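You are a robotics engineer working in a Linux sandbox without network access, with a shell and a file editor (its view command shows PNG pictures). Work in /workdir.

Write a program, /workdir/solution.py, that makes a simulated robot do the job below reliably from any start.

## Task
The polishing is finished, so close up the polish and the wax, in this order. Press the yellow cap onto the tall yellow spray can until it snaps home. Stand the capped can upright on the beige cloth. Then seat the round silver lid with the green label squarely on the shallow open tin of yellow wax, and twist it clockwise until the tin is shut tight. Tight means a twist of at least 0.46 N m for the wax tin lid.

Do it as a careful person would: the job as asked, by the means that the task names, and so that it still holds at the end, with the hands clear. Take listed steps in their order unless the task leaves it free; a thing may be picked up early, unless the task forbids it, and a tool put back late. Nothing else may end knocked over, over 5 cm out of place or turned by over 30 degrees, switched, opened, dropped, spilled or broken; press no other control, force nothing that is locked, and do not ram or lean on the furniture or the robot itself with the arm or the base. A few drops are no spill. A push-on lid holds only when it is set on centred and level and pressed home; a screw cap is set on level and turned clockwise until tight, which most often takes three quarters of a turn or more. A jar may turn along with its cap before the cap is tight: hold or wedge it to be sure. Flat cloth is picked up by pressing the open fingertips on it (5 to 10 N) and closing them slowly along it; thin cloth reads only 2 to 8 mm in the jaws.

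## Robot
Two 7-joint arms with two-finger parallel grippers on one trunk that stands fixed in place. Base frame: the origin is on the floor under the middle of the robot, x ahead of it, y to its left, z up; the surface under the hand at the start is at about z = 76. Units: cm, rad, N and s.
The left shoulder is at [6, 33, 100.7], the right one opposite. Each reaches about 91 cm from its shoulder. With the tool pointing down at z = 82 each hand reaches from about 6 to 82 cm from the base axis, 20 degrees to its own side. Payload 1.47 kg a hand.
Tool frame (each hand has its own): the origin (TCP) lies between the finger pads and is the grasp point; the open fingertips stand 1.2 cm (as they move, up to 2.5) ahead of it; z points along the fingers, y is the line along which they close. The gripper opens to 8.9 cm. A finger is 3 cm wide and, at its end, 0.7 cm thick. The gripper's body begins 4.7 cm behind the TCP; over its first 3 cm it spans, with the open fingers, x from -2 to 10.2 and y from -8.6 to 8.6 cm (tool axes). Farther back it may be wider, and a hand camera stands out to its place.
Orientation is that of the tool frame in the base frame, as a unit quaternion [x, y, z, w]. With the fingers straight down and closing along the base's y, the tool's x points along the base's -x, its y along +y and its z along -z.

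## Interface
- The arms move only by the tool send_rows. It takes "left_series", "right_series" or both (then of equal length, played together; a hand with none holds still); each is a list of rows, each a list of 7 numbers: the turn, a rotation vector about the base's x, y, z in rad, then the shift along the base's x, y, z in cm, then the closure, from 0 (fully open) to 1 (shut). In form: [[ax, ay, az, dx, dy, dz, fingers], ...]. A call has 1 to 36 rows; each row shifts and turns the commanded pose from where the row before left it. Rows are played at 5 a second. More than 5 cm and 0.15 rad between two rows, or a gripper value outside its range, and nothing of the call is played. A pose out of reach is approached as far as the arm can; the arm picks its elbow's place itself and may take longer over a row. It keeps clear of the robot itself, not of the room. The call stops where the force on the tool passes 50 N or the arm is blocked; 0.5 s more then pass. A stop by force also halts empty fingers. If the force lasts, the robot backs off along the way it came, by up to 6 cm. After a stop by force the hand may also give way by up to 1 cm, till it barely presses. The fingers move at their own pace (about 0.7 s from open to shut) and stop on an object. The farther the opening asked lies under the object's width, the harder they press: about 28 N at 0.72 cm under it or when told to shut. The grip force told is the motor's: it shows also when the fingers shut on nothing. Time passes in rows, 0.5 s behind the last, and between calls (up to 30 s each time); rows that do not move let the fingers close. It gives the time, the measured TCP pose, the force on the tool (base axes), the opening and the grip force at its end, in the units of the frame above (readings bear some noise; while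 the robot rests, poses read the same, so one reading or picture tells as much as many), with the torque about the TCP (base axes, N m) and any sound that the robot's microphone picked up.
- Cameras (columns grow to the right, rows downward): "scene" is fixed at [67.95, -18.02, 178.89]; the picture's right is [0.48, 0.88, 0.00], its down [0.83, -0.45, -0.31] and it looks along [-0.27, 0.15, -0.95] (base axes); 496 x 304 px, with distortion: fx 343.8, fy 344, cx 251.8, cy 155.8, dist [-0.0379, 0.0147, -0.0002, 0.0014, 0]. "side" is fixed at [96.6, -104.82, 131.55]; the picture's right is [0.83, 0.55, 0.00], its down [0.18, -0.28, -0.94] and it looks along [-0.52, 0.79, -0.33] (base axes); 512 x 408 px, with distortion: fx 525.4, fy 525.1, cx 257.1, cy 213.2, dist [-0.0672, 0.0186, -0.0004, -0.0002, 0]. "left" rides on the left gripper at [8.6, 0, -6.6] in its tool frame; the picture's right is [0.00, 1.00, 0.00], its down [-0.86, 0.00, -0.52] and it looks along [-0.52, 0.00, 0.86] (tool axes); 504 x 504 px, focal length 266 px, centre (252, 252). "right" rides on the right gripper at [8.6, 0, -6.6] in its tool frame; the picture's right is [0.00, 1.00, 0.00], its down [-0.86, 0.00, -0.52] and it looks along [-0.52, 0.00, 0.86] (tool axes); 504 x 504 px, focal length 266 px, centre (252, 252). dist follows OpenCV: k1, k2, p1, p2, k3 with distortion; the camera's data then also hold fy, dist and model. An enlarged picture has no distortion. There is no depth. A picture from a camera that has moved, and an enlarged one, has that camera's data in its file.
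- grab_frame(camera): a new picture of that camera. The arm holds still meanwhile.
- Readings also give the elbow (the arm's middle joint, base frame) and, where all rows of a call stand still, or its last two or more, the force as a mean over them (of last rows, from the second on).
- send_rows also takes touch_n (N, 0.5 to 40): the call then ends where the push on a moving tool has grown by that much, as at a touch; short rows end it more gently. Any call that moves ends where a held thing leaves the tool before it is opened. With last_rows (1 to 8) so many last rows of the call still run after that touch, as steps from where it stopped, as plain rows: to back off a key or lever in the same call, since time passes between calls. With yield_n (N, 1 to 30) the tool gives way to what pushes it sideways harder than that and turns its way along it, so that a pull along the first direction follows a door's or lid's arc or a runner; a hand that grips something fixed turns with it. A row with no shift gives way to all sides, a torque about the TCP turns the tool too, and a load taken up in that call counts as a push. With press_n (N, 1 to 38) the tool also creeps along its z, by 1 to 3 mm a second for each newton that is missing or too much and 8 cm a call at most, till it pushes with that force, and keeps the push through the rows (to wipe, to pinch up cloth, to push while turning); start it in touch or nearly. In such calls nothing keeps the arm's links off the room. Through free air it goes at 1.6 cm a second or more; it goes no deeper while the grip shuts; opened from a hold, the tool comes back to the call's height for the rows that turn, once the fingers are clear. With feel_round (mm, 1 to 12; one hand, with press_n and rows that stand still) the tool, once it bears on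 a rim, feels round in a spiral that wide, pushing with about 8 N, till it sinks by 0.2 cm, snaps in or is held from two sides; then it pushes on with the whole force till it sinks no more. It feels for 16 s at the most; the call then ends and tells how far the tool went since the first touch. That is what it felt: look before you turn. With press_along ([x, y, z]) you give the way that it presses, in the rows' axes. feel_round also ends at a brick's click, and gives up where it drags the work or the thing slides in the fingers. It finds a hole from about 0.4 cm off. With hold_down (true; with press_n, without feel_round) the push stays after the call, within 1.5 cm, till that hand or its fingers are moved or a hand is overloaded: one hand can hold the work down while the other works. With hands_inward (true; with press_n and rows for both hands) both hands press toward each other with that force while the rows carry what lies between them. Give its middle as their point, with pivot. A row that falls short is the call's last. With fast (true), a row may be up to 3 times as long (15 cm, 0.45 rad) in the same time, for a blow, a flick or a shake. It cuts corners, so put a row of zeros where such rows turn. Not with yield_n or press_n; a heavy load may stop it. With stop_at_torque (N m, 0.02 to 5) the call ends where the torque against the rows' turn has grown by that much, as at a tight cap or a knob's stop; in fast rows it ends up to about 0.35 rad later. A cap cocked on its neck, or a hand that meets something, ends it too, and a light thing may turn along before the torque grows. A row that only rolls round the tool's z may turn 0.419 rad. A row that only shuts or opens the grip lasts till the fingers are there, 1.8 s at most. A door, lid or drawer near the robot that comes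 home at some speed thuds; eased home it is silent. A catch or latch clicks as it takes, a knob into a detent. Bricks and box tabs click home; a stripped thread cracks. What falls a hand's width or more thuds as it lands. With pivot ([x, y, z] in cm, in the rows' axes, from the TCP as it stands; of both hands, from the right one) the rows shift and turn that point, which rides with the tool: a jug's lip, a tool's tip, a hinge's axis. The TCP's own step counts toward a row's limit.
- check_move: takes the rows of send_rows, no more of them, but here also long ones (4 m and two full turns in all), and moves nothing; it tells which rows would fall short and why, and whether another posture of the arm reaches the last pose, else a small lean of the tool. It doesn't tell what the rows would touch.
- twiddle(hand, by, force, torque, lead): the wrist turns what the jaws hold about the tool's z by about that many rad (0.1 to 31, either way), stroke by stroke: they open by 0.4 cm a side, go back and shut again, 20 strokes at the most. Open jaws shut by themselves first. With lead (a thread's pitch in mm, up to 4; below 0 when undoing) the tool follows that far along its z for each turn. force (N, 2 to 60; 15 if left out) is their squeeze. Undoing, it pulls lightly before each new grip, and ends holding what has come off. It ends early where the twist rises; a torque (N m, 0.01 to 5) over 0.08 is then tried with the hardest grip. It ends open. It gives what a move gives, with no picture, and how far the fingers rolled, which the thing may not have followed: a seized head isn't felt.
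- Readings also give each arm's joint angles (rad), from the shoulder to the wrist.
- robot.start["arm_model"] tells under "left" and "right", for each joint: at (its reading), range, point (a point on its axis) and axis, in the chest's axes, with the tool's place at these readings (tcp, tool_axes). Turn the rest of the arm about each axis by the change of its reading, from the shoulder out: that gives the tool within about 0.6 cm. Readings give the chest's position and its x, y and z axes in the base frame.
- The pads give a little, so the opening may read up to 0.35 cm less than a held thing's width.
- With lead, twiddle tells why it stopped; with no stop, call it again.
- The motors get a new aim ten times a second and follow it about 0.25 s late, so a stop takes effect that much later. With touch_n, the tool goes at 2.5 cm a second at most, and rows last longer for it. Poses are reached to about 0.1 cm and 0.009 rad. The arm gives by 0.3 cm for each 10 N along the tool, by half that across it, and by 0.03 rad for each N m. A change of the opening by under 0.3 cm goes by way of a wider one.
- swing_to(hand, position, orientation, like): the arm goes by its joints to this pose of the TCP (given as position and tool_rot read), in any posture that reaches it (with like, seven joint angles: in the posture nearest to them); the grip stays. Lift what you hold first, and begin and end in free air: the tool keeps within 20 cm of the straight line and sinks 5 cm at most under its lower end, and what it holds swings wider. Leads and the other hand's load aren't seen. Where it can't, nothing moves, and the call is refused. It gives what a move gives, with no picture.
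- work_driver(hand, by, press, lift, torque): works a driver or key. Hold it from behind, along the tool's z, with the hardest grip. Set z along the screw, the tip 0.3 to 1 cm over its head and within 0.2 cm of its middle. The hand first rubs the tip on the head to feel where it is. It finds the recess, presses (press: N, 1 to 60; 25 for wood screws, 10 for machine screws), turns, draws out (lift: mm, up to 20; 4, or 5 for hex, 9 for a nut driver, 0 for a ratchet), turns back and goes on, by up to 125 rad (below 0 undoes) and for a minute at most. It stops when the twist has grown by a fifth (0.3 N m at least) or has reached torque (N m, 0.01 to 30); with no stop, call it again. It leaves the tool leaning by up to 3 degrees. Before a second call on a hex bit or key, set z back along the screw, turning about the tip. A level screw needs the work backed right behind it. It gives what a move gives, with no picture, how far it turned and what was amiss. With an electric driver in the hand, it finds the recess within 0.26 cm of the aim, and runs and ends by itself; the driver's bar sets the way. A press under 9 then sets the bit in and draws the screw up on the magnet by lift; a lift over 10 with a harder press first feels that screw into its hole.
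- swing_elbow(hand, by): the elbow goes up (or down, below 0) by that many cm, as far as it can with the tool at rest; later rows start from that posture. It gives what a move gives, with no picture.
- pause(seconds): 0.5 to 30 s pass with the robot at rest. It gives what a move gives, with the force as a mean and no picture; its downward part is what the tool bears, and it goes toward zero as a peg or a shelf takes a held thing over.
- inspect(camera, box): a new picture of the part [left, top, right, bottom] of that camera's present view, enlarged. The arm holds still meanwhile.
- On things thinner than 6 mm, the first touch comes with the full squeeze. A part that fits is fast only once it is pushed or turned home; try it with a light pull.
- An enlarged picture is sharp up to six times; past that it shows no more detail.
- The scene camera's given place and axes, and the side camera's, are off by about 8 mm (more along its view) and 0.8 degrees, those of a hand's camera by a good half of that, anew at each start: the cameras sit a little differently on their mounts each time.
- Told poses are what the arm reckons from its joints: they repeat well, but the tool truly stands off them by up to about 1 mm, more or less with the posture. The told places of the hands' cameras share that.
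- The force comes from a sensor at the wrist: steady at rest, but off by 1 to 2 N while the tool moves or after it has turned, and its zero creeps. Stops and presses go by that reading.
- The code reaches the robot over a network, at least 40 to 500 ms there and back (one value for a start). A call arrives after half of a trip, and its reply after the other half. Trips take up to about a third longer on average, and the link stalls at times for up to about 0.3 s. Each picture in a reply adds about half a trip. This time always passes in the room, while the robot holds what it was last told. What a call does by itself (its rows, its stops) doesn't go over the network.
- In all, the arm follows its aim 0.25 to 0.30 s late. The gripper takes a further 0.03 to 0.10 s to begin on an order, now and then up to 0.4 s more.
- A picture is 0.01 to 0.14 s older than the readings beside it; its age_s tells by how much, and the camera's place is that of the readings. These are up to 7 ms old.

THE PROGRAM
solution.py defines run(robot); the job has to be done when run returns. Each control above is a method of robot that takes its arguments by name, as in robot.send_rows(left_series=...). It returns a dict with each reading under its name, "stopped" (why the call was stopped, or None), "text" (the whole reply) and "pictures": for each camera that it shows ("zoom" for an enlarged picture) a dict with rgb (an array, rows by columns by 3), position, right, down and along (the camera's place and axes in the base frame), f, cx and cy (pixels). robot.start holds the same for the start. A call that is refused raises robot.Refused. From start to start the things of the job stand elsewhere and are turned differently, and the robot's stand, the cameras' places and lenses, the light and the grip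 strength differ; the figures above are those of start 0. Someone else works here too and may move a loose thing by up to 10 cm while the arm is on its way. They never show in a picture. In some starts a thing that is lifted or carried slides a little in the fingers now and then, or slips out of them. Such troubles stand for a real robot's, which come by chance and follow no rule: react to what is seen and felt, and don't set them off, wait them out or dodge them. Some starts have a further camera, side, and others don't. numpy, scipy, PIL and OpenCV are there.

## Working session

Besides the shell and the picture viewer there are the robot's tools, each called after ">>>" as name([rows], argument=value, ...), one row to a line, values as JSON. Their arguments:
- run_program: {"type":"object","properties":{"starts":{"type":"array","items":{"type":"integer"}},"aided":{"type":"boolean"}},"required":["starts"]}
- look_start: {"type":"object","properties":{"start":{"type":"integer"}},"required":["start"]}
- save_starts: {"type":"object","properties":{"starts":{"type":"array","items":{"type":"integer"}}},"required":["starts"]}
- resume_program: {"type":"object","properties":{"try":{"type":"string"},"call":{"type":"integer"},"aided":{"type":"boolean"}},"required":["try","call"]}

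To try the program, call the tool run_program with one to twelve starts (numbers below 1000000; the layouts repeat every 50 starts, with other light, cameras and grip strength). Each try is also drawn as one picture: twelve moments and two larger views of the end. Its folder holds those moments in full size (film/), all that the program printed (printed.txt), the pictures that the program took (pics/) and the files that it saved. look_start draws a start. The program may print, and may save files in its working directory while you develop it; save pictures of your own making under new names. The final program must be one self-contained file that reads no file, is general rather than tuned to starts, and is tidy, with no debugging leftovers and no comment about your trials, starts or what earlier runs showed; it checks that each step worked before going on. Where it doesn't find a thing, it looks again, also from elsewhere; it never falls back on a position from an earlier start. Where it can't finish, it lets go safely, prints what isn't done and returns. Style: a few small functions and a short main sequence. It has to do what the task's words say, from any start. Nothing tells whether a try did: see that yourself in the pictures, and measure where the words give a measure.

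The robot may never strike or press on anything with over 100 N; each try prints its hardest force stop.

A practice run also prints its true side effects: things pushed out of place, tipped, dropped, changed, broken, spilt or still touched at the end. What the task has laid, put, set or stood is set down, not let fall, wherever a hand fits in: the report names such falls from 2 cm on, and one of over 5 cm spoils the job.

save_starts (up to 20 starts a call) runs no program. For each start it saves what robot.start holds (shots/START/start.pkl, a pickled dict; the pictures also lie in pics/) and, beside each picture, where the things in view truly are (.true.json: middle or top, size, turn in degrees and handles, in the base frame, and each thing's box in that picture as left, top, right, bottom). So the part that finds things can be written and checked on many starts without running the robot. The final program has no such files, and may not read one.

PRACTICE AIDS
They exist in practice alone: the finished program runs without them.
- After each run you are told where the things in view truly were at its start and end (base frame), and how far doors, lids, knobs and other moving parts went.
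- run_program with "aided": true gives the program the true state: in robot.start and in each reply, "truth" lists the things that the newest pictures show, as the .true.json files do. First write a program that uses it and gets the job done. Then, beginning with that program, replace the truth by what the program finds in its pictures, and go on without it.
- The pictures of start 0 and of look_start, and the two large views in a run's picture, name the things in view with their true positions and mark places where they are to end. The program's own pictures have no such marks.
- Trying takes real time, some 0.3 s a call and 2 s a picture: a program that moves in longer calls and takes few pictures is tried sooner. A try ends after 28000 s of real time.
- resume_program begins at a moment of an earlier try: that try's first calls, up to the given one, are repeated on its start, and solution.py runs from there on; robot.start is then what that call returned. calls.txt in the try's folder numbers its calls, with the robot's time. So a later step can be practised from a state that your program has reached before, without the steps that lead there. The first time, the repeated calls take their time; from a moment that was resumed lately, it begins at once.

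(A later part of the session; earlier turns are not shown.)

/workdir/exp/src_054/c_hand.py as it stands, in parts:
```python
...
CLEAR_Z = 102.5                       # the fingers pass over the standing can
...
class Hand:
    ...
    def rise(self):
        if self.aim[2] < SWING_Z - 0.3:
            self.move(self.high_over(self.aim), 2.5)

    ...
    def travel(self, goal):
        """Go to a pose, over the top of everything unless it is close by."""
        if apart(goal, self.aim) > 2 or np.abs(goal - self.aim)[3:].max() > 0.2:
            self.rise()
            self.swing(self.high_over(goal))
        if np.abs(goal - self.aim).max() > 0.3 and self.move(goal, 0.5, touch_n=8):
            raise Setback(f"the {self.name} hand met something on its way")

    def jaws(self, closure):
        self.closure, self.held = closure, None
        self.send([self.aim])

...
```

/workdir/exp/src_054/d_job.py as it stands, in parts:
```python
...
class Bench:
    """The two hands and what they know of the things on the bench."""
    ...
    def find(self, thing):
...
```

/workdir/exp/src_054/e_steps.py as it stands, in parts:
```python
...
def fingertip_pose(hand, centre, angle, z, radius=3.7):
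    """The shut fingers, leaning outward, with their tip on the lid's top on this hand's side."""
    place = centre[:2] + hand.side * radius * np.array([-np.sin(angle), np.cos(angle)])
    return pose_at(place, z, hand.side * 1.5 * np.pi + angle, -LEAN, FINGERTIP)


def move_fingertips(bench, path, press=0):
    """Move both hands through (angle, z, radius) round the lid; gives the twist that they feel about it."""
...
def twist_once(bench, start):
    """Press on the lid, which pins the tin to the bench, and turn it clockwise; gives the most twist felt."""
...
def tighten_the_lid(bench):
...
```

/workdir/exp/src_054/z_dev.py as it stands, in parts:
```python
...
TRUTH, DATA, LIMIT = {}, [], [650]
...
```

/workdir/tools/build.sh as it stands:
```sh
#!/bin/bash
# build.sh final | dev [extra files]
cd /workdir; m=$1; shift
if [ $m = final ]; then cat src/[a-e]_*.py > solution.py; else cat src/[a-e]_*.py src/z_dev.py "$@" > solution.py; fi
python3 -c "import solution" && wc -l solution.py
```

>>> resume_program(try="054_start49", call=225, aided=true)

```text
start 49: the program ran to its end; ended at 491 s after 21 calls; force stops 0; side effects: wax tin/cap is still touched; picture: runs/055_start49/film.png
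truly, at the start (base frame, cm): furniture polish can middle [42.7, 37.0, 85.7], turned -163.0 degrees; polishing cloth middle [66.6, -27.0, 76.8], its own corners [[60.5, -14.0, 76.1], [68.4, -29.1, 76.1], [70.8, -39.9, 76.1], [80.4, -25.9, 76.1]], 70% lying open; wax tin middle [55.5, -1.7, 77.1], turned 160.0 degrees; wax tin lid middle [50.0, 8.0, 83.5], turned -90.0 degrees; maple test block middle [50.0, 8.0, 79.5], turned -90.0 degrees; lid middle [46.0, -20.0, 78.6], turned -90.0 degrees; bench brush middle [66.8, 26.9, 78.3], turned -90.0 degrees
truly, at the end (base frame, cm): furniture polish can middle [68.1, -27.2, 85.9], turned -173.0 degrees; polishing cloth middle [66.6, -27.0, 76.6], its own corners [[60.6, -13.9, 76.1], [68.1, -29.2, 76.0], [70.9, -39.9, 76.1], [80.4, -25.8, 76.2]], 70% lying open; wax tin middle [55.8, -1.8, 77.1], turned 153.0 degrees; wax tin lid middle [55.8, -1.7, 78.2], turned 54.0 degrees; cross screwdriver middle [64.5, 2.0, 77.5], turned -86.0 degrees; maple test block middle [50.0, 8.0, 79.5], turned -90.0 degrees; spare pickup middle [70.5, 7.0, 76.8], turned -90.0 degrees; penlight battery middle [74.0, -6.5, 78.5], turned -90.0 degrees; red test probe middle [82.5, -0.5, 76.5], turned -90.0 degrees; guitar end jack plug middle [80.0, -23.0, 76.7], turned 179.0 degrees; black test probe middle [82.5, 14.5, 76.5], turned -90.0 degrees; lid middle [68.0, -26.9, 95.1], turned -101.0 degrees; pencil middle [74.5, 25.5, 76.4], turned -81.0 degrees; bench brush middle [66.8, 26.9, 78.3], turned -90.0 degrees; amp end jack plug middle [87.0, -23.0, 76.7], turned 178.0 degrees
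```

```bash
cd /workdir && cut -c1-250 runs/055_start49/printed.txt | grep -v '^ *$' | tail -40
```

```text
   r 446.9 [ 55.54  -1.78 106.52   0.95   0.01  -0.01] f [-0.4 -0.4  1. ] t [ 0.06 -0.05  0.01] w 8.88 0.0 q [ 1.05  0.49 -0.71  1.22  0.3   1.54  2.59]
   r 453.3 [ 48.47  -1.71 111.05  -0.2    0.     0.  ] f [-0.6  0.3  1.7] t [-0.03 -0.07  0.01] w 8.88 0.0 q [ 0.63  0.19  0.    1.39  0.    1.56 -2.31]
   r 455.2 [ 52.83  -0.76 107.58  -0.3    0.     0.  ] f [-0.1  0.1  1.4] t [ 0.01 -0.01  0.02] w 8.88 0.1 q [ 0.55  0.34  0.07  1.3  -0.02  1.51 -2.23]
   r 458.2 [ 49.64  -3.48 102.53  -1.6   -0.    -0.  ] f [0.2 0.  0.4] t [0.01 0.04 0.  ] w 8.88 0.1 q [ 0.62  0.17 -0.03  1.67  0.01  1.31 -0.95]
   r 461.5 [ 59.67  -1.49 102.48  -3.1   -0.    -0.  ] f [ 0.6  0.1 -0.2] t [-0.03  0.08 -0.02] w 8.88 0.0 q [ 0.65  0.56 -0.19  1.12  0.1   1.48  0.44]
   r 464.5 [ 49.29  -1.57 102.48   1.89   0.    -0.01] f [0.3 0.  0.1] t [-0.01  0.06  0.01] w 8.88 0.0 q [ 0.91  0.2  -0.32  1.64  0.06  1.31  1.84]
# examine p4 True [0.7, 0.74] tin lid [55.81 -1.76 78.58] tilt 0.0 ERR [0.01 0.04 0.38] true tilt 0
   r 465.9 [ 49.33  -1.59 102.49   1.89   0.    -0.  ] f [0.  0.  0.4] t [ 0.    0.01 -0.01] w 8.88 0.0 q [ 0.91  0.2  -0.32  1.64  0.07  1.31  1.84]
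   r 467.1 [ 49.32  -1.61 106.5    1.89   0.    -0.  ] f [ 0.  -0.1  0.3] t [0.   0.01 0.  ] w 8.88 0.0 q [ 0.9   0.2  -0.31  1.52  0.06  1.42  1.84]
   r 471.2 [ 55.79  -1.79 106.47  -1.57   0.     0.  ] f [-0.1 -0.2  0.8] t [ 0.02 -0.01  0.  ] w 8.88 0.0 q [ 0.55  0.41  0.02  1.22 -0.01  1.51 -1.01]
   r 479.2 [55.78 -1.78 88.47 -1.57  0.    0.  ] f [ 0.  -0.5  0.2] t [0.08 0.   0.  ] w 8.88 0.1 touch_n=8 q [ 0.53  0.47  0.04  1.65 -0.02  1.02 -1.  ]
   r 482.5 [55.85 -1.76 82.15 -1.57  0.    0.  ] f [-0.1  0.2 -0.4] t [-0.04 -0.01  0.  ] w 8.88 0.0 touch_n=8 q [ 0.53  0.56  0.04  1.71 -0.03  0.88 -0.99]
# spot p5 True [0.7, 0.73] tin lid [55.8  -1.8  78.62] tilt 0.0 ERR [-0.    0.    0.42] true tilt 0
   r 483.9 [55.82 -5.33 81.36 -1.57  0.    0.  ] f [-0.1  0.  -0.2] t [-0.03 -0.02  0.  ] w 8.88 0.0 q [ 0.47  0.51  0.04  1.81 -0.02  0.82 -1.05]
   r 486.6 [55.8  -5.25 78.77 -1.57  0.    0.  ] f [0.8 0.  0.3] t [0.   0.12 0.01] w 8.88 0.0 touch_n=4 q [ 0.47  0.56  0.04  1.81 -0.03  0.77 -1.04]
   r 489.7 [55.78 -1.78 78.82 -1.57  0.    0.  ] f [-0.6 -0.3  0.3] t [ 0.06 -0.08  0.  ] w 8.88 0.1 touch_n=4 q [ 0.52  0.61  0.05  1.73 -0.04  0.8  -0.99]
   r 491.4 [55.79 -1.79 78.85 -1.57  0.    0.  ] f [-0.9 -1.   2.4] t [ 0.09 -0.04  0.01] w 8.56 22.7 q [ 0.52  0.61  0.05  1.73 -0.04  0.8  -0.99]
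# CRASH Traceback (most recent call last):
  File "solution.py", line 1236, in run
    try: (globals().get('experiment') or _run)(Spy(robot))
         ~~~~~~~~~~~~~~~~~~~~~~~~~~~~~~~~~~~~~^^^^^^^^^^^^
  File "solution.py", line 1247, in experiment
    tighten_the_lid(b)
    ~~~~~~~~~~~~~~~^^^
  File "solution.py", line 1113, in tighten_the_lid
    seat_the_lid(bench)
    ~~~~~~~~~~~~^^^^^^^
  File "solution.py", line 1048, in seat_the_lid
    bench.put_down(hand)
    ~~~~~~~~~~~~~~^^^^^^
  File "solution.py", line 836, in put_down
    spot = self.free_spot(hand)
  File "solution.py", line 1205, in g
    try: r = f(*a, **k)
             ~^^^^^^^^^
  File "solution.py", line 816, in free_spot
    raise Setback(f"there is no free place for the {thing.name}")
<run_path>.Setback: there is no free place for the tin lid
```

```bash
cd /workdir && cat > exp/t49.py <<'E'
LIMIT[0] = 80
def seat_the_lid(b): b.right.rise()
def _spot(b, view, thing):
    thing.centre = np.array(TRUTH['wax tin lid']['centre']); print('# lid at', thing.centre); return True
def experiment(robot):
    b = Bench(robot); Bench.spot = _spot
    b.sounds.append('snap')
    b.capped_can.centre = np.array([68.1, -27.2, 86.8])
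    b.tin.centre = np.array([55.8, -1.8, 77.1]); b.lid.centre = np.array([55.8, -1.8, 78.2])
    b.stand.height = 7; b.stand.centre = np.array([50, 8, 79.5])
    tighten_the_lid(b)
E
bash tools/build.sh dev exp/t49.py
```

```text
1250 solution.py
```

>>> resume_program(try="054_start49", call=225, aided=true)

```text
start 49: the program ran to its end; ended at 588 s after 79 calls; force stops 0; side effects: wax tin/cap is still touched; picture: runs/056_start49/film.png
truly, at the start (base frame, cm): furniture polish can middle [42.7, 37.0, 85.7], turned -163.0 degrees; polishing cloth middle [66.6, -27.0, 76.8], its own corners [[60.5, -14.0, 76.1], [68.4, -29.1, 76.1], [70.8, -39.9, 76.1], [80.4, -25.9, 76.1]], 70% lying open; wax tin middle [55.5, -1.7, 77.1], turned 160.0 degrees; wax tin lid middle [50.0, 8.0, 83.5], turned -90.0 degrees; maple test block middle [50.0, 8.0, 79.5], turned -90.0 degrees; lid middle [46.0, -20.0, 78.6], turned -90.0 degrees; bench brush middle [66.8, 26.9, 78.3], turned -90.0 degrees
truly, at the end (base frame, cm): furniture polish can middle [68.1, -27.2, 85.9], turned -173.0 degrees; polishing cloth middle [66.6, -27.0, 76.6], its own corners [[60.6, -13.9, 76.1], [68.1, -29.2, 76.0], [70.9, -39.9, 76.1], [80.4, -25.8, 76.2]], 70% lying open; wax tin middle [56.7, -1.9, 77.1], turned 146.0 degrees; wax tin lid middle [56.7, -1.9, 78.1], turned -8.0 degrees; maple test block middle [50.0, 8.0, 79.5], turned -90.0 degrees; cross screwdriver middle [64.5, 2.0, 77.5], turned -86.0 degrees; penlight battery middle [74.0, -6.5, 78.5], turned -90.0 degrees; spare pickup middle [70.5, 7.0, 76.8], turned -90.0 degrees; red test probe middle [82.5, -0.5, 76.5], turned -90.0 degrees; lid middle [68.0, -26.9, 95.1], turned -101.0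 degrees; guitar end jack plug middle [80.0, -23.0, 76.7], turned 179.0 degrees; black test probe middle [82.5, 14.5, 76.5], turned -90.0 degrees; pencil middle [74.5, 25.5, 76.4], turned -81.0 degrees; bench brush middle [66.8, 26.9, 78.3], turned -90.0 degrees; amp end jack plug middle [87.0, -23.0, 76.7], turned 178.0 degrees
```

```bash
cd /workdir && cut -c1-330 runs/056_start49/printed.txt | grep -v '^ *$' | sed 's/ t \[[^]]*\] w [0-9.]* [0-9.]*//' | head -112
```

```text
   r 446.9 [ 55.56  -1.77 106.55   0.95   0.01  -0.01] f [-0.3 -0.2  1.1] q [ 1.05  0.49 -0.71  1.22  0.3   1.55  2.59]
   r 448.4 [ 55.57  -1.77 106.55   0.95   0.01  -0.01] f [-0.2 -0.4  1.1] q [ 1.05  0.49 -0.71  1.22  0.3   1.55  2.59]
   r 450.5 [ 58.66  -9.8  106.52   1.92  -0.34  -0.  ] f [ 0.9 -0.1 -0.1] q [0.17 0.35 0.14 1.34 0.29 1.47 1.49]
   r 453.0 [ 58.7   -9.81 102.35   1.92  -0.34  -0.  ] f [-0.4  0.1  1. ] touch_n=8 q [0.17 0.35 0.14 1.46 0.3  1.36 1.46]
   l 454.5 [ 32.98  50.01 110.     0.7   -0.     0.  ] f [-1.4 -2.2  0.9] q [ 0.09 -0.61 -0.45  2.14 -0.25  1.56 -2.72]
   l 461.0 [ 52.91   6.23 106.54  -1.22  -0.34  -0.  ] f [ 0.2 -1.9  0.1] q [0.43 0.01 0.   1.83 0.28 1.07 2.24]
   l 463.5 [ 52.85   6.2  102.35  -1.22  -0.34  -0.  ] f [ 0.  -0.1  0.1] touch_n=8 q [0.43 0.03 0.01 1.93 0.3  0.96 2.21]
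   r 465.8 [57.61 -6.91 88.14  1.92 -0.34 -0.  ] f [-0.5  0.1  0.7] q [0.22 0.45 0.16 1.73 0.33 0.99 1.4 ]
   l 465.8 [53.85  3.33 88.07 -1.22 -0.34 -0.  ] f [ 0.1 -0.1  0.1] q [0.45 0.26 0.06 2.06 0.38 0.6  2.13]
# move_fingertips -0.07 tin 153.0 lid 54.0
# lid at [55.8 -1.8 78.2]
   r 468.1 [56.85 -4.83 82.07  1.92 -0.34 -0.  ] f [-0.2 -0.3  0.2] q [0.26 0.54 0.17 1.78 0.34 0.84 1.4 ]
   l 468.1 [54.7   1.2  82.11 -1.22 -0.34 -0.  ] f [ 0.  -0.1  0.1] q [0.46 0.42 0.08 2.02 0.41 0.47 2.1 ]
# move_fingertips -0.03 tin 153.0 lid 54.0
   r 469.4 [56.86 -4.83 82.11  1.92 -0.34 -0.  ] f [-0.1 -0.3  0.6] q [0.26 0.54 0.17 1.78 0.34 0.84 1.4 ]
   l 469.4 [54.69  1.2  82.12 -1.22 -0.34 -0.  ] f [ 0.1 -0.2  0.1] q [0.46 0.42 0.08 2.02 0.41 0.47 2.1 ]
# move_fingertips -0.04 tin 153.0 lid 54.0
   r 472.1 [56.93 -4.82 81.41  1.92 -0.34 -0.  ] f [-4.1 -1.8 10.4] press_n=10 q [0.26 0.56 0.17 1.78 0.34 0.83 1.39]
   l 472.1 [54.73  1.15 81.45 -1.22 -0.34  0.  ] f [-2.7  2.2 10.8] press_n=10 q [0.46 0.44 0.09 2.02 0.42 0.45 2.1 ]
# move_fingertips -0.09 tin 153.0 lid 55.0
   r 473.6 [56.98 -4.82 81.37  1.93 -0.34  0.  ] f [-7.  -4.  18.5] press_n=18 q [0.26 0.56 0.17 1.77 0.34 0.83 1.39]
   l 473.6 [54.77  1.16 81.42 -1.22 -0.35  0.  ] f [-6.4  2.9 18.4] press_n=18 q [0.46 0.44 0.09 2.02 0.42 0.45 2.09]
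# move_fingertips -0.09 tin 153.0 lid 55.0
   r 475.1 [57.03 -4.82 81.35  1.93 -0.34 -0.01] f [-8.5 -5.  25.2] press_n=25 q [0.26 0.56 0.17 1.77 0.34 0.83 1.38]
   l 475.1 [54.82  1.16 81.39 -1.22 -0.35  0.01] f [-8.1  4.3 25.3] press_n=25 q [0.46 0.44 0.09 2.02 0.42 0.44 2.09]
# move_fingertips -0.16 tin 153.0 lid 55.0
   r 476.6 [57.09 -4.81 81.35  1.92 -0.34 -0.01] f [-8.2 -5.8 30.5] press_n=31 q [0.26 0.56 0.17 1.77 0.34 0.82 1.39]
   l 476.6 [54.87  1.13 81.37 -1.22 -0.34  0.01] f [-8.3  4.7 31.6] press_n=31 q [0.47 0.45 0.07 2.01 0.41 0.45 2.11]
# move_fingertips -0.12 tin 153.0 lid 55.0
   r 478.1 [57.17 -4.82 81.34  1.93 -0.34 -0.01] f [-8.4 -6.7 37.2] press_n=36 q [0.26 0.57 0.17 1.76 0.34 0.83 1.38]
   l 478.1 [54.94  1.17 81.4  -1.22 -0.34 -0.  ] f [-5.7  3.2 35.3] press_n=36 q [0.46 0.45 0.08 2.01 0.42 0.45 2.1 ]
# move_fingertips -0.19 tin 153.0 lid 55.0
   r 479.6 [56.98 -4.86 81.33  1.82 -0.34 -0.02] f [-1.5 -4.4 35.5] press_n=36 q [0.27 0.54 0.16 1.82 0.38 0.76 1.45]
   l 479.6 [55.15  1.24 81.37 -1.33 -0.34  0.01] f [-4.1  2.9 35.7] press_n=36 q [0.42 0.46 0.12 1.98 0.42 0.49 1.98]
# move_fingertips -0.01 tin 153.0 lid 51.0
   r 481.1 [56.6  -4.97 81.33  1.72 -0.35 -0.01] f [ 2.3 -3.7 36.5] press_n=36 q [0.28 0.51 0.14 1.87 0.41 0.71 1.52]
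   l 481.1 [55.55  1.33 81.35 -1.42 -0.34  0.01] f [-0.3  1.9 35.5] press_n=36 q [0.39 0.48 0.13 1.94 0.4  0.54 1.89]
# move_fingertips -0.04 tin 153.0 lid 44.0
   r 482.6 [56.16 -5.   81.34  1.62 -0.35 -0.  ] f [ 5.9 -1.7 35.1] press_n=36 q [0.3  0.48 0.13 1.92 0.43 0.66 1.6 ]
   l 482.6 [55.85  1.36 81.33 -1.52 -0.34  0.01] f [ 2.9  1.  35.3] press_n=36 q [0.36 0.5  0.15 1.9  0.38 0.59 1.81]
# move_fingertips -0.06 tin 153.0 lid 37.0
   r 484.1 [55.79 -4.96 81.32  1.52 -0.34 -0.  ] f [ 8.  -0.7 35.6] press_n=36 q [0.34 0.46 0.11 1.96 0.45 0.61 1.7 ]
   l 484.1 [56.12  1.37 81.33 -1.62 -0.34  0.01] f [ 4.4  0.3 37.5] press_n=36 q [0.33 0.53 0.17 1.86 0.37 0.65 1.71]
# move_fingertips -0.06 tin 153.0 lid 31.0
   r 485.7 [55.41 -4.95 81.33  1.42 -0.35 -0.  ] f [ 9.4 -0.5 37. ] press_n=36 q [0.36 0.43 0.1  2.01 0.48 0.55 1.78]
   l 485.7 [56.38  1.36 81.33 -1.72 -0.34  0.  ] f [ 6.6 -0.8 36.7] press_n=36 q [0.31 0.55 0.19 1.81 0.35 0.71 1.63]
# move_fingertips -0.01 tin 153.0 lid 26.0
   r 487.2 [55.1  -4.92 81.35  1.31 -0.36  0.  ] f [ 9.7 -1.  36.6] press_n=36 q [0.38 0.41 0.09 2.05 0.5  0.5  1.86]
   l 487.2 [56.56  1.32 81.34 -1.83 -0.33  0.  ] f [ 4.5 -0.8 36.1] press_n=36 q [0.29 0.57 0.2  1.77 0.32 0.76 1.55]
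# move_fingertips 0.10 tin 153.0 lid 21.0
   r 488.7 [54.8  -4.8  81.35  1.22 -0.34  0.  ] f [10.9 -1.2 35.7] press_n=36 q [0.43 0.4  0.05 2.08 0.49 0.46 1.98]
   l 488.7 [56.73  1.22 81.33 -1.92 -0.33 -0.  ] f [ 2.8  0.7 36.3] press_n=36 q [0.29 0.6  0.21 1.71 0.29 0.83 1.48]
# move_fingertips 0.17 tin 152.0 lid 16.0
   r 491.6 [52.87 -4.97 81.46  1.21 -0.31  0.05] f [-0.4 -0.6  1. ] q [0.44 0.36 0.05 2.1  0.48 0.52 2.  ]
   l 491.6 [55.72  1.66 81.66 -1.91 -0.34 -0.05] f [ 1.   1.2 -0.1] q [0.28 0.59 0.21 1.72 0.3  0.88 1.48]
# move_fingertips -0.08 tin 152.0 lid 16.0
   r 493.9 [57.69 -6.98 87.83  1.93 -0.34 -0.  ] f [-0.6  0.1  0.4] q [0.27 0.45 0.1  1.73 0.36 0.99 1.37]
   l 493.9 [53.93  3.44 87.91 -1.21 -0.34 -0.01] f [ 0.2 -0.1 -0.1] q [0.4  0.26 0.1  2.06 0.37 0.59 2.13]
# move_fingertips -0.09 tin 152.0 lid 16.0
# twist_once 0.21
# lid at [55.7 -1.7 78.1]
   r 496.1 [56.8  -4.68 82.    1.93 -0.34 -0.  ] f [-0.4  0.1  0.3] q [0.3  0.54 0.12 1.77 0.38 0.85 1.37]
   l 496.1 [54.58  1.39 82.06 -1.22 -0.34 -0.01] f [0.  0.  0.1] q [0.42 0.42 0.12 2.03 0.4  0.46 2.12]
# move_fingertips -0.02 tin 152.0 lid 16.0
   r 497.4 [56.81 -4.7  82.04  1.93 -0.34  0.  ] f [-0.5 -0.2  0.4] q [0.3  0.54 0.12 1.77 0.38 0.85 1.37]
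   l 497.4 [54.6   1.4  82.09 -1.22 -0.34 -0.01] f [ 0.  -0.2  0.3] q [0.42 0.42 0.12 2.03 0.4  0.46 2.12]
# move_fingertips -0.04 tin 152.0 lid 16.0
   r 500.1 [56.91 -4.7  81.37  1.92 -0.34 -0.  ] f [-3.8 -1.9  9.7] press_n=10 q [0.3  0.56 0.12 1.77 0.38 0.84 1.36]
   l 500.1 [54.67  1.4  81.38 -1.22 -0.35 -0.  ] f [-3.5  2.  10.7] press_n=10 q [0.42 0.44 0.12 2.03 0.4  0.44 2.11]
# move_fingertips -0.04 tin 152.0 lid 16.0
   r 501.6 [56.93 -4.71 81.34  1.93 -0.33 -0.01] f [-4.6 -2.8 18. ] press_n=18 q [0.3  0.55 0.12 1.78 0.38 0.83 1.36]
   l 501.6 [54.7   1.36 81.36 -1.22 -0.34  0.  ] f [-5.8  4.1 18.6] press_n=18 q [0.44 0.44 0.11 2.02 0.38 0.45 2.13]
# move_fingertips -0.03 tin 152.0 lid 16.0
   r 503.2 [57.01 -4.72 81.31  1.91 -0.34  0.  ] f [-5.6 -4.7 25.4] press_n=25 q [0.3  0.56 0.11 1.76 0.38 0.84 1.37]
   l 503.2 [54.75  1.33 81.34 -1.22 -0.33  0.01] f [-8.2  5.8 24.4] press_n=25 q [0.44 0.44 0.11 2.02 0.38 0.44 2.13]
# move_fingertips -0.03 tin 152.0 lid 16.0
   r 504.7 [57.03 -4.73 81.3   1.92 -0.34 -0.01] f [-5.4 -5.  31.3] press_n=31 q [0.3  0.56 0.12 1.77 0.38 0.83 1.36]
   l 504.7 [54.79  1.33 81.33 -1.22 -0.34  0.01] f [-8.9  7.5 31.1] press_n=31 q [0.43 0.44 0.12 2.02 0.39 0.44 2.11]
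# move_fingertips -0.07 tin 152.0 lid 16.0
   r 506.2 [57.09 -4.74 81.31  1.92 -0.34 -0.01] f [-4.6 -6.  37. ] press_n=36 q [0.3  0.56 0.12 1.76 0.38 0.84 1.36]
   l 506.2 [54.83  1.33 81.34 -1.23 -0.35  0.01] f [-7.9  7.8 35.7] press_n=36 q [0.42 0.44 0.12 2.02 0.4  0.43 2.1 ]
# move_fingertips -0.06 tin 152.0 lid 16.0
   r 507.7 [57.01 -4.8  81.32  1.83 -0.35 -0.02] f [ 5.2 -2.7 34.3] press_n=36 q [0.31 0.53 0.11 1.83 0.42 0.75 1.42]
   l 507.7 [54.92  1.31 81.33 -1.32 -0.34  0.  ] f [-7.4  6.6 36.6] press_n=36 q [0.39 0.46 0.14 1.99 0.39 0.49 2.01]
# move_fingertips 0.26 tin 152.0 lid 14.0
   r 509.2 [56.7  -4.89 81.33  1.72 -0.34 -0.01] f [11.8 -1.6 36.1] press_n=36 q [0.33 0.51 0.09 1.86 0.44 0.72 1.51]
   l 509.2 [55.25  1.36 81.32 -1.42 -0.33 -0.  ] f [-5.7  6.3 35. ] press_n=36 q [0.36 0.48 0.17 1.95 0.37 0.55 1.92]
# move_fingertips 0.43 tin 151.0 lid 8.0
   r 511.2 [56.12 -4.99 81.38  1.62 -0.35 -0.  ] f [-2.6 -0.3  4.2] press_n=36 q [0.35 0.47 0.08 1.92 0.47 0.67 1.58] stopped in row 4 (right hand): the arm was blocked
   l 511.2 [55.61  1.38 81.38 -1.52 -0.33  0.  ] f [-2.3  1.6  4.7] press_n=36 q [0.33 0.5  0.18 1.91 0.36 0.59 1.83] stopped in row 4 (right hand): the arm was blocked
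   r 514.1 [55.95 -4.86 84.41  1.62 -0.34 -0.  ] f [-0.3 -0.2  0. ] q [0.37 0.41 0.07 1.91 0.44 0.73 1.63]
   l 514.1 [55.6   1.53 84.48 -1.52 -0.34  0.  ] f [ 0.3  0.4 -0.1] q [0.32 0.43 0.18 1.91 0.36 0.66 1.84]
# move_fingertips -0.06 tin 150.0 lid 1.0
   r 516.6 [57.58 -6.94 87.94  1.92 -0.34 -0.  ] f [-0.6  0.5  0. ] q [0.28 0.45 0.08 1.73 0.37 0.99 1.37]
   l 516.6 [53.84  3.52 87.72 -1.22 -0.35 -0.  ] f [-0.1 -0.1 -0.1] q [0.38 0.26 0.12 2.07 0.36 0.58 2.13]
# move_fingertips -0.02 tin 150.0 lid 1.0
# twist_once 0.46
# lid at [55.9 -1.8 78.1]
   r 518.8 [57.03 -4.82 82.13  1.92 -0.34  0.  ] f [-0.7  0.2  0.2] q [0.31 0.54 0.1  1.76 0.39 0.86 1.36]
   l 518.8 [54.89  1.17 82.12 -1.22 -0.34  0.  ] f [-0.1 -0.3 -0.1] q [0.41 0.43 0.13 2.02 0.36 0.46 2.15]
# move_fingertips -0.03 tin 150.0 lid 1.0
   r 520.1 [57.03 -4.83 82.12  1.92 -0.34 -0.  ] f [-0.9  0.3  0.2] q [0.31 0.54 0.1  1.77 0.39 0.86 1.36]
   l 520.1 [54.89  1.17 82.14 -1.22 -0.34  0.  ] f [-0.2 -0.2  0.2] q [0.41 0.43 0.13 2.02 0.36 0.46 2.15]
# move_fingertips -0.04 tin 150.0 lid 1.0
   r 522.8 [57.11 -4.84 81.33  1.92 -0.34 -0.  ] f [-4.2 -2.7 11.1] press_n=10 q [0.31 0.56 0.1  1.76 0.39 0.84 1.35]
   l 522.8 [54.92  1.18 81.37 -1.22 -0.34  0.01] f [-3.4  2.1 10.7] press_n=10 q [0.41 0.45 0.13 2.02 0.36 0.44 2.14]
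# move_fingertips -0.06 tin 150.0 lid 1.0
   r 524.3 [57.13 -4.84 81.3   1.92 -0.34 -0.01] f [-5.5 -3.2 18.4] press_n=18 q [0.31 0.56 0.1  1.77 0.39 0.84 1.35]
   l 524.3 [54.95  1.17 81.35 -1.22 -0.34  0.01] f [-4.8  3.4 17.6] press_n=18 q [0.42 0.45 0.13 2.02 0.36 0.44 2.14]
# move_fingertips -0.11 tin 150.0 lid 1.0
   r 525.8 [57.16 -4.81 81.28  1.92 -0.33 -0.01] f [-5.9 -4.5 25.4] press_n=25 q [0.32 0.56 0.1  1.77 0.39 0.83 1.36]
   l 525.8 [55.02  1.19 81.32 -1.22 -0.34  0.  ] f [-5.7  3.8 25.5] press_n=25 q [0.41 0.45 0.14 2.01 0.37 0.45 2.12]
```

```bash
cd /workdir && grep -v '^ *$' runs/056_start49/printed.txt | sed 's/ t \[[^]]*\] w [0-9.]* [0-9.]*//; s/ q \[[^]]*\]//' | tail -n +113 | grep -B6 -A1 "blocked" | cut -c1-170; echo; for f in runs/0[3-5]*_start*/printed.txt; do n=$(grep "^   r" $f | grep "press_n=[123][0-9]" | grep -c "stopped"); t=$(grep "twist_once" $f | awk '{printf "%s ", $3}'); p=$(grep "examine.*wax tin" $f | tail -1 | sed 's/.*wax tin \[\([^]]*\)\].*/\1/' | awk '{printf "%.0f %.0f", $1, $2}'); [ -n "$t" ] && echo "$p | $(echo $f | cut -c6-17) stops $n | $t"; done | sort -n | awk '$1>=46 || $6>0' 
```

```text
   r 528.8 [57.28 -4.83 81.3   1.93 -0.35 -0.01] f [-3.5 -4.4 36.1] press_n=36
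   l 528.8 [55.06  1.18 81.31 -1.22 -0.34  0.01] f [-1.9  3.8 35.1] press_n=36
# move_fingertips -0.13 tin 150.0 lid 2.0
   r 530.3 [57.27 -4.82 81.31  1.82 -0.34 -0.02] f [ 7.1 -1.1 33.9] press_n=36
   l 530.3 [55.03  1.16 81.3  -1.33 -0.34  0.  ] f [-3.2  2.3 36.8] press_n=36
# move_fingertips 0.23 tin 150.0 lid 1.0
   r 532.3 [56.87 -4.94 81.4   1.73 -0.34 -0.02] f [-2.3 -0.6  4.2] press_n=36 stopped in row 4 (right hand): the arm was blocked
   l 532.3 [55.19  1.21 81.38 -1.43 -0.33 -0.  ] f [-2.2  1.5  4.4] press_n=36 stopped in row 4 (right hand): the arm was blocked
   r 535.2 [56.49 -4.99 84.42  1.72 -0.34 -0.  ] f [-0.7  0.   0.8]
--
   r 550.0 [57.5  -4.8  81.27  1.93 -0.34 -0.01] f [-6.3 -4.5 37.1] press_n=36
   l 550.0 [55.21  1.15 81.31 -1.23 -0.34  0.01] f [-10.9   5.6  36.4] press_n=36
# move_fingertips 0.02 tin 149.0 lid -3.0
   r 551.5 [57.5  -4.83 81.29  1.83 -0.34 -0.02] f [ 3.7  0.7 35.2] press_n=36
   l 551.5 [55.29  1.12 81.31 -1.32 -0.34 -0.  ] f [-10.7   5.1  36.7] press_n=36
# move_fingertips 0.32 tin 148.0 lid -3.0
   r 553.8 [57.2  -4.97 81.37  1.72 -0.35 -0.01] f [-2.2 -0.5  3.3] press_n=36 stopped in row 4 (right hand): the arm was blocked
   l 553.8 [55.49  1.12 81.39 -1.43 -0.34 -0.01] f [-1.8  1.1  3.9] press_n=36 stopped in row 4 (right hand): the arm was blocked
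   r 556.7 [56.61 -5.01 84.44  1.72 -0.35 -0.  ] f [-0.5 -0.1  0.4]
--
   r 571.2 [57.78 -4.77 81.29  1.92 -0.34 -0.01] f [-5.2 -3.  35.7] press_n=36
   l 571.2 [55.53  1.15 81.29 -1.22 -0.35  0.01] f [-5.1  4.  35.4] press_n=36
# move_fingertips -0.06 tin 147.0 lid -6.0
   r 572.8 [57.76 -4.81 81.31  1.83 -0.35 -0.03] f [ 5.   1.6 34.8] press_n=36
   l 572.8 [55.52  1.11 81.28 -1.32 -0.34  0.01] f [-4.1  1.1 36.5] press_n=36
# move_fingertips 0.24 tin 147.0 lid -7.0
   r 574.8 [57.49 -4.87 81.38  1.72 -0.35 -0.01] f [-2.4 -0.9  3.4] press_n=36 stopped in row 4 (right hand): the arm was blocked
   l 574.8 [55.63  1.1  81.42 -1.43 -0.34 -0.01] f [-1.3  1.   3.3] press_n=36 stopped in row 4 (right hand): the arm was blocked
   r 577.7 [56.96 -5.01 84.42  1.72 -0.34 -0.  ] f [-0.3  0.2  0.2]

 | 039_start101 stops 7 | 0.00 0.00 -0.01 0.00 0.12 -0.01 0.00 -0.02 0.24 0.68 
 | 040_start101 stops 0 | 0.11 0.30 0.72 
 | 056_start49/ stops 4 | 0.21 0.46 0.27 0.31 0.24 start) line 
31 9 | 038_start101 stops 39 | 0.00 0.00 0.00 0.00 0.00 0.00 0.00 0.00 0.00 -0.01 0.00 0.00 -0.02 -0.08 0.00 0.00 0.00 0.00 0.00 -0.03 0.00 0.00 -0.02 0.00 0.00 -0.00 -0.08 -0.01 0.00 0.00 0.00 0.00 0.00 0.00 0.00 -0.01 0.00 -0.01 -0.04 0.11 0.39 0.79 
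46 -10 | 041_start113 stops 0 | 0.19 0.74 
46 -3 | 035_start72/ stops 0 | 0.38 0.75 
46 -3 | 051_start122 stops 0 | 0.09 0.08 0.09 0.53 0.72 
46 -8 | 038_start102 stops 0 | 0.38 0.73 
46 -8 | 038_start86/ stops 1 | 0.00 0.10 0.10 0.11 0.21 0.83 
46 -9 | 034_start63/ stops 0 | 0.13 0.65 
47 -25 | 032_start54/ stops 1 | 0.08 0.74 
47 -25 | 038_start104 stops 3 | 0.09 0.14 0.52 0.84 
47 -9 | 038_start82/ stops 0 | 0.46 0.65 
48 -5 | 041_start114 stops 0 | 0.32 0.85 
50 -3 | 035_start79/ stops 0 | 0.30 0.76 
50 -3 | 051_start129 stops 0 | 0.43 0.77 
51 -2 | 038_start105 stops 0 | 0.11 0.68 
51 -2 | 047_start105 stops 0 | 0.28 0.73 
```

```bash
cd /workdir && cat exp/tight.py | head -40
```

```text
def experiment(robot):
    bench = Bench(robot)
    for step in (survey, tighten_the_lid):
        print(attempt(step, bench))
    let_go(bench)
```

```bash
cd /workdir && for r in 038_start104 032_start54 038_start86 039_start101; do echo == $r; sed 's/ t \[[^]]*\] w [0-9.]* [0-9.]*//; s/ q \[[^]]*\]//' runs/$r/printed.txt | grep -v "^#" | grep -B2 "^   r.*press_n=[123][0-9].*stopped" | cut -c1-190 | head -12; done
cat > exp/t49.py <<'E'
LIMIT[0] = 140
def experiment(robot):
    global PRESSES, TIGHT
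    b = Bench(robot)
    b.sounds.append('snap')
    lid = b.lid; lid.centre = np.array([55.8, -1.8, 78.2]); start = 0.35
    for hand in b.hands:
        hand.jaws(1) if hand is b.left else (hand.rise(), hand.jaws(1))
        hand.travel(fingertip_pose(hand, lid.centre, start, CLEAR_Z - 3, 9))
    move_fingertips(b, np.linspace((start, CLEAR_Z - 3, 6), (start, lid.top + 6.5, 6), 8))
    TIGHT = 0.9
    for top in (28, 28, 28, 31, 33):
        PRESSES = (10, 18, 25, top)
        lid.centre = np.array(TRUTH['wax tin lid']['centre']); print('# PRESS', top, 'lid at', lid.centre)
        twist_once(b, start)
E
bash tools/build.sh dev exp/t49.py
cat > tools/tw.py <<'E'
import sys, re
out=[]; f={}
for l in open(f'runs/{sys.argv[1]}/printed.txt'):
    m = re.match(r'   ([rl]) \S+ \[[^]]*\] f \[([^]]*)\]', l)
    if m: f[m[1]] = ','.join(f'{float(x):.0f}' for x in m[2].split()); f['p'] = 'press_n' in l; f['s'] = l[l.find('stopped'):].strip()[:70] if 'stopped' in l else ''
    if m and m[1] == 'l' and f['s'] and f['p']: print('  STOP', f['s'])
    if l.startswith('# move_fingertips') and f['p']: print(f"  r {f['r']} l {f['l']} {l[18:].strip().replace('.0 ', ' ')}")
    elif l.startswith(('# PRESS', '# twist', '# CRASH', 'Setback', 'Done', 'Not')): print(l.strip()[:120])
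E
```

```text
== 038_start104
   r 391.1 [ 47.86 -28.66  81.43   1.72  -0.34  -0.01] f [-0.7  1.8 37.4] press_n=36
   l 391.1 [ 46.98 -22.5   81.4   -1.43  -0.35   0.01] f [-5.3  1.2 35.6] press_n=36
   r 393.0 [ 47.58 -28.67  81.5    1.63  -0.34  -0.01] f [-3.3  0.8  5.8] press_n=36 stopped in row 4 (left hand): the arm was blocked
--
   r 406.7 [ 48.04 -28.68  81.39   1.72  -0.34  -0.01] f [ 0.8  0.8 36.6] press_n=36
   l 406.7 [ 46.95 -22.55  81.41  -1.43  -0.35   0.01] f [-3.9 -1.9 33.9] press_n=36
   r 408.6 [ 47.77 -28.7   81.49   1.62  -0.34  -0.01] f [-3.5  0.5  6.2] press_n=36 stopped in row 4 (left hand): the arm was blocked
--
   r 423.6 [ 47.83 -28.75  81.42   1.63  -0.34  -0.01] f [10.8  4.5 34.7] press_n=36
   l 423.6 [ 47.11 -22.57  81.38  -1.52  -0.34   0.01] f [-6.5 -3.4 34.8] press_n=36
   r 425.5 [ 47.38 -28.79  81.48   1.52  -0.35  -0.  ] f [-2.1  0.2  3.9] press_n=36 stopped in row 4 (left hand): the arm was blocked
== 032_start54
   r 806.0 [ 47.6  -28.63  81.39   1.62  -0.34  -0.01] f [ 2.5 -3.  36.3] press_n=36
   l 806.0 [ 47.34 -22.31  81.33  -1.53  -0.35   0.02] f [-1.  -1.4 33.7] press_n=36
   r 807.9 [ 47.32 -28.59  81.44   1.53  -0.34  -0.  ] f [-3.   0.1  5.9] press_n=36 stopped in row 4 (left hand): the arm was blocked
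== 038_start86
   r 377.4 [ 47.56 -10.83  82.63   1.92  -0.34   0.  ] f [ 0.1  0.4 -0.2]
   l 377.4 [45.31 -4.82 82.7  -1.22 -0.34  0.  ] f [ 0.1  0.  -0.2]
   r 379.8 [ 47.89 -10.65  81.62   1.92  -0.34  -0.01] f [-2.3 -0.4  4.6] press_n=36 stopped in row 9 (right hand): the force on the tool passed its limit at 50 N (the readings are from afte
== 039_start101
   r 540.7 [32.35  5.83 81.47  1.92 -0.34 -0.  ] f [-2.7 -2.2  9.6] press_n=10
   l 540.7 [30.07 11.75 81.46 -1.22 -0.34 -0.  ] f [-2.3  2.2  9.6] press_n=10
   r 542.1 [32.52  5.87 81.53  1.92 -0.33 -0.  ] f [-0.8 -1.6  2.4] press_n=36 stopped in row 4 (left hand): the force on the tool passed its limit at 57 N (the readings are from after the s
--
   r 554.1 [32.28  5.94 81.45  1.92 -0.34 -0.  ] f [-3.1 -3.3 11.2] press_n=10
   l 554.1 [30.11 11.8  81.46 -1.22 -0.34 -0.  ] f [-1.8  1.6  8.9] press_n=10
   r 555.5 [32.46  5.99 81.53  1.92 -0.34 -0.  ] f [-0.1 -1.4  2.3] press_n=36 stopped in row 4 (left hand): the force on the tool passed its limit at 53 N (the readings are from after the s
--
   r 567.4 [32.35  5.84 81.47  1.92 -0.34 -0.01] f [-1.7 -4.   9.9] press_n=10
   l 567.4 [30.22 11.81 81.46 -1.22 -0.34 -0.  ] f [-1.   1.1  5.9] press_n=10
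   r 568.9 [32.53  5.83 81.54  1.92 -0.34 -0.01] f [-1.4 -1.9  3.1] press_n=36 stopped in row 4 (left hand): the force on the tool passed its limit at 53 N (the readings are from after the s
--
1254 solution.py
```

>>> resume_program(try="054_start49", call=225, aided=true)

```text
start 49: the program ran to its end; ended at 584 s after 74 calls; force stops 0; side effects: none; picture: runs/057_start49/film.png
truly, at the start (base frame, cm): furniture polish can middle [42.7, 37.0, 85.7], turned -163.0 degrees; polishing cloth middle [66.6, -27.0, 76.8], its own corners [[60.5, -14.0, 76.1], [68.4, -29.1, 76.1], [70.8, -39.9, 76.1], [80.4, -25.9, 76.1]], 70% lying open; wax tin middle [55.5, -1.7, 77.1], turned 160.0 degrees; wax tin lid middle [50.0, 8.0, 83.5], turned -90.0 degrees; maple test block middle [50.0, 8.0, 79.5], turned -90.0 degrees; lid middle [46.0, -20.0, 78.6], turned -90.0 degrees; bench brush middle [66.8, 26.9, 78.3], turned -90.0 degrees
truly, at the end (base frame, cm): furniture polish can middle [68.1, -27.2, 85.9], turned -173.0 degrees; polishing cloth middle [66.6, -27.0, 76.6], its own corners [[60.6, -13.9, 76.1], [68.1, -29.2, 76.0], [70.9, -39.9, 76.1], [80.4, -25.8, 76.2]], 70% lying open; wax tin middle [56.9, -2.5, 77.1], turned 118.0 degrees; wax tin lid middle [56.9, -2.5, 78.1], turned -36.0 degrees; maple test block middle [50.0, 8.0, 79.5], turned -90.0 degrees; cross screwdriver middle [64.5, 2.0, 77.5], turned -86.0 degrees; penlight battery middle [74.0, -6.5, 78.5], turned -90.0 degrees; spare pickup middle [70.5, 7.0, 76.8], turned -90.0 degrees; lid middle [68.0, -26.9, 95.1], turned -101.0 degrees; red test probe middle [82.5, -0.5, 76.5], turned -90.0 degrees; guitar end jack plug middle [80.0, -23.0, 76.7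], turned 179.0 degrees; bench brush middle [66.8, 26.9, 78.3], turned -90.0 degrees; pencil middle [74.5, 25.5, 76.4], turned -81.0 degrees; black test probe middle [82.5, 14.5, 76.5], turned -90.0 degrees; amp end jack plug middle [87.0, -23.0, 76.7], turned 178.0 degrees
```

```bash
cd /workdir && python3 tools/tw.py 057_start49
```

```text
# PRESS 28 lid at [55.8 -1.8 78.2]
  r -5,-3,11 l -3,2,10 -0.14 tin 153 lid 54.0
  r -7,-3,20 l -6,4,19 -0.11 tin 153 lid 55.0
  r -10,-5,26 l -8,5,26 -0.14 tin 153 lid 55.0
  r -7,-4,27 l -10,6,29 -0.10 tin 153 lid 55.0
  r -2,-2,27 l -7,4,28 0.03 tin 153 lid 50.0
  r 2,-2,28 l -2,2,28 -0.01 tin 153 lid 44.0
  r 4,-1,28 l 1,1,27 -0.02 tin 153 lid 37.0
  r 7,0,27 l 3,0,29 -0.02 tin 153 lid 31.0
  r 9,0,27 l 6,-1,28 -0.04 tin 152 lid 26.0
  r 10,0,28 l 5,-2,27 0.12 tin 152 lid 21.0
  r 11,0,26 l 2,0,29 0.21 tin 152 lid 17.0
# twist_once 0.28
# PRESS 28 lid at [55.8 -1.7 78.1]
  r -3,-2,10 l -2,1,8 -0.09 tin 152 lid 16.0
  r -5,-4,17 l -6,4,17 -0.07 tin 152 lid 16.0
  r -8,-4,25 l -10,6,25 -0.05 tin 152 lid 16.0
  r -6,-5,27 l -9,6,28 -0.06 tin 152 lid 16.0
  r 3,-2,26 l -10,6,27 0.23 tin 151 lid 14.0
  r 8,-2,28 l -9,6,28 0.45 tin 150 lid 8.0
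  r 12,-2,28 l -8,6,29 0.61 tin 149 lid 1.0
  r 13,-3,29 l -9,7,30 0.75 tin 148 lid -4.0
  r 13,-2,28 l -11,7,29 0.80 tin 147 lid -7.0
  r 13,-4,28 l -13,8,28 0.95 tin 145 lid -8.0
# twist_once 1.01
# PRESS 28 lid at [56.1 -2.1 78.1]
  r -4,-2,9 l -4,2,10 -0.03 tin 140 lid -13.0
  r -7,-3,19 l -6,4,19 -0.12 tin 140 lid -13.0
  r -8,-3,24 l -6,5,25 -0.14 tin 141 lid -13.0
  r -6,-3,28 l -4,6,27 -0.15 tin 141 lid -13.0
  r 3,2,27 l -5,4,28 0.18 tin 140 lid -13.0
  r 10,3,28 l -10,4,29 0.61 tin 140 lid -14.0
  r 11,2,28 l -14,2,27 0.83 tin 138 lid -16.0
  r 13,1,28 l -13,-2,27 0.87 tin 137 lid -17.0
  r 14,-0,28 l -13,-3,27 0.87 tin 135 lid -19.0
  r 14,-3,29 l -14,-1,28 0.94 tin 133 lid -20.0
  r 13,-4,27 l -14,-0,28 0.91 tin 132 lid -22.0
# twist_once 0.97
# PRESS 31 lid at [56.4 -2.1 78.1]
  r -5,-2,11 l -3,2,10 -0.12 tin 131 lid -23.0
  r -7,-4,18 l -6,5,19 -0.10 tin 131 lid -23.0
  r -9,-5,26 l -6,5,25 -0.17 tin 131 lid -22.0
  r -9,-6,31 l -6,7,32 -0.19 tin 131 lid -22.0
  r 1,-2,29 l -6,6,31 0.10 tin 131 lid -22.0
  r 13,1,29 l -10,6,32 0.66 tin 130 lid -23.0
  r 13,1,31 l -16,5,30 0.94 tin 129 lid -25.0
# twist_once 0.99
# PRESS 33 lid at [56.6 -2.2 78.1]
  r -4,-2,10 l -3,2,10 -0.06 tin 127 lid -27.0
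  r -7,-3,18 l -4,3,18 -0.13 tin 127 lid -27.0
  r -10,-4,25 l -4,3,24 -0.22 tin 127 lid -26.0
  r -12,-6,32 l -5,5,34 -0.25 tin 127 lid -26.0
  r -2,-2,31 l -5,3,32 0.00 tin 127 lid -26.0
  r 11,2,32 l -9,2,33 0.56 tin 127 lid -27.0
  r 14,3,33 l -16,1,33 0.99 tin 125 lid -29.0
# twist_once 1.02
```

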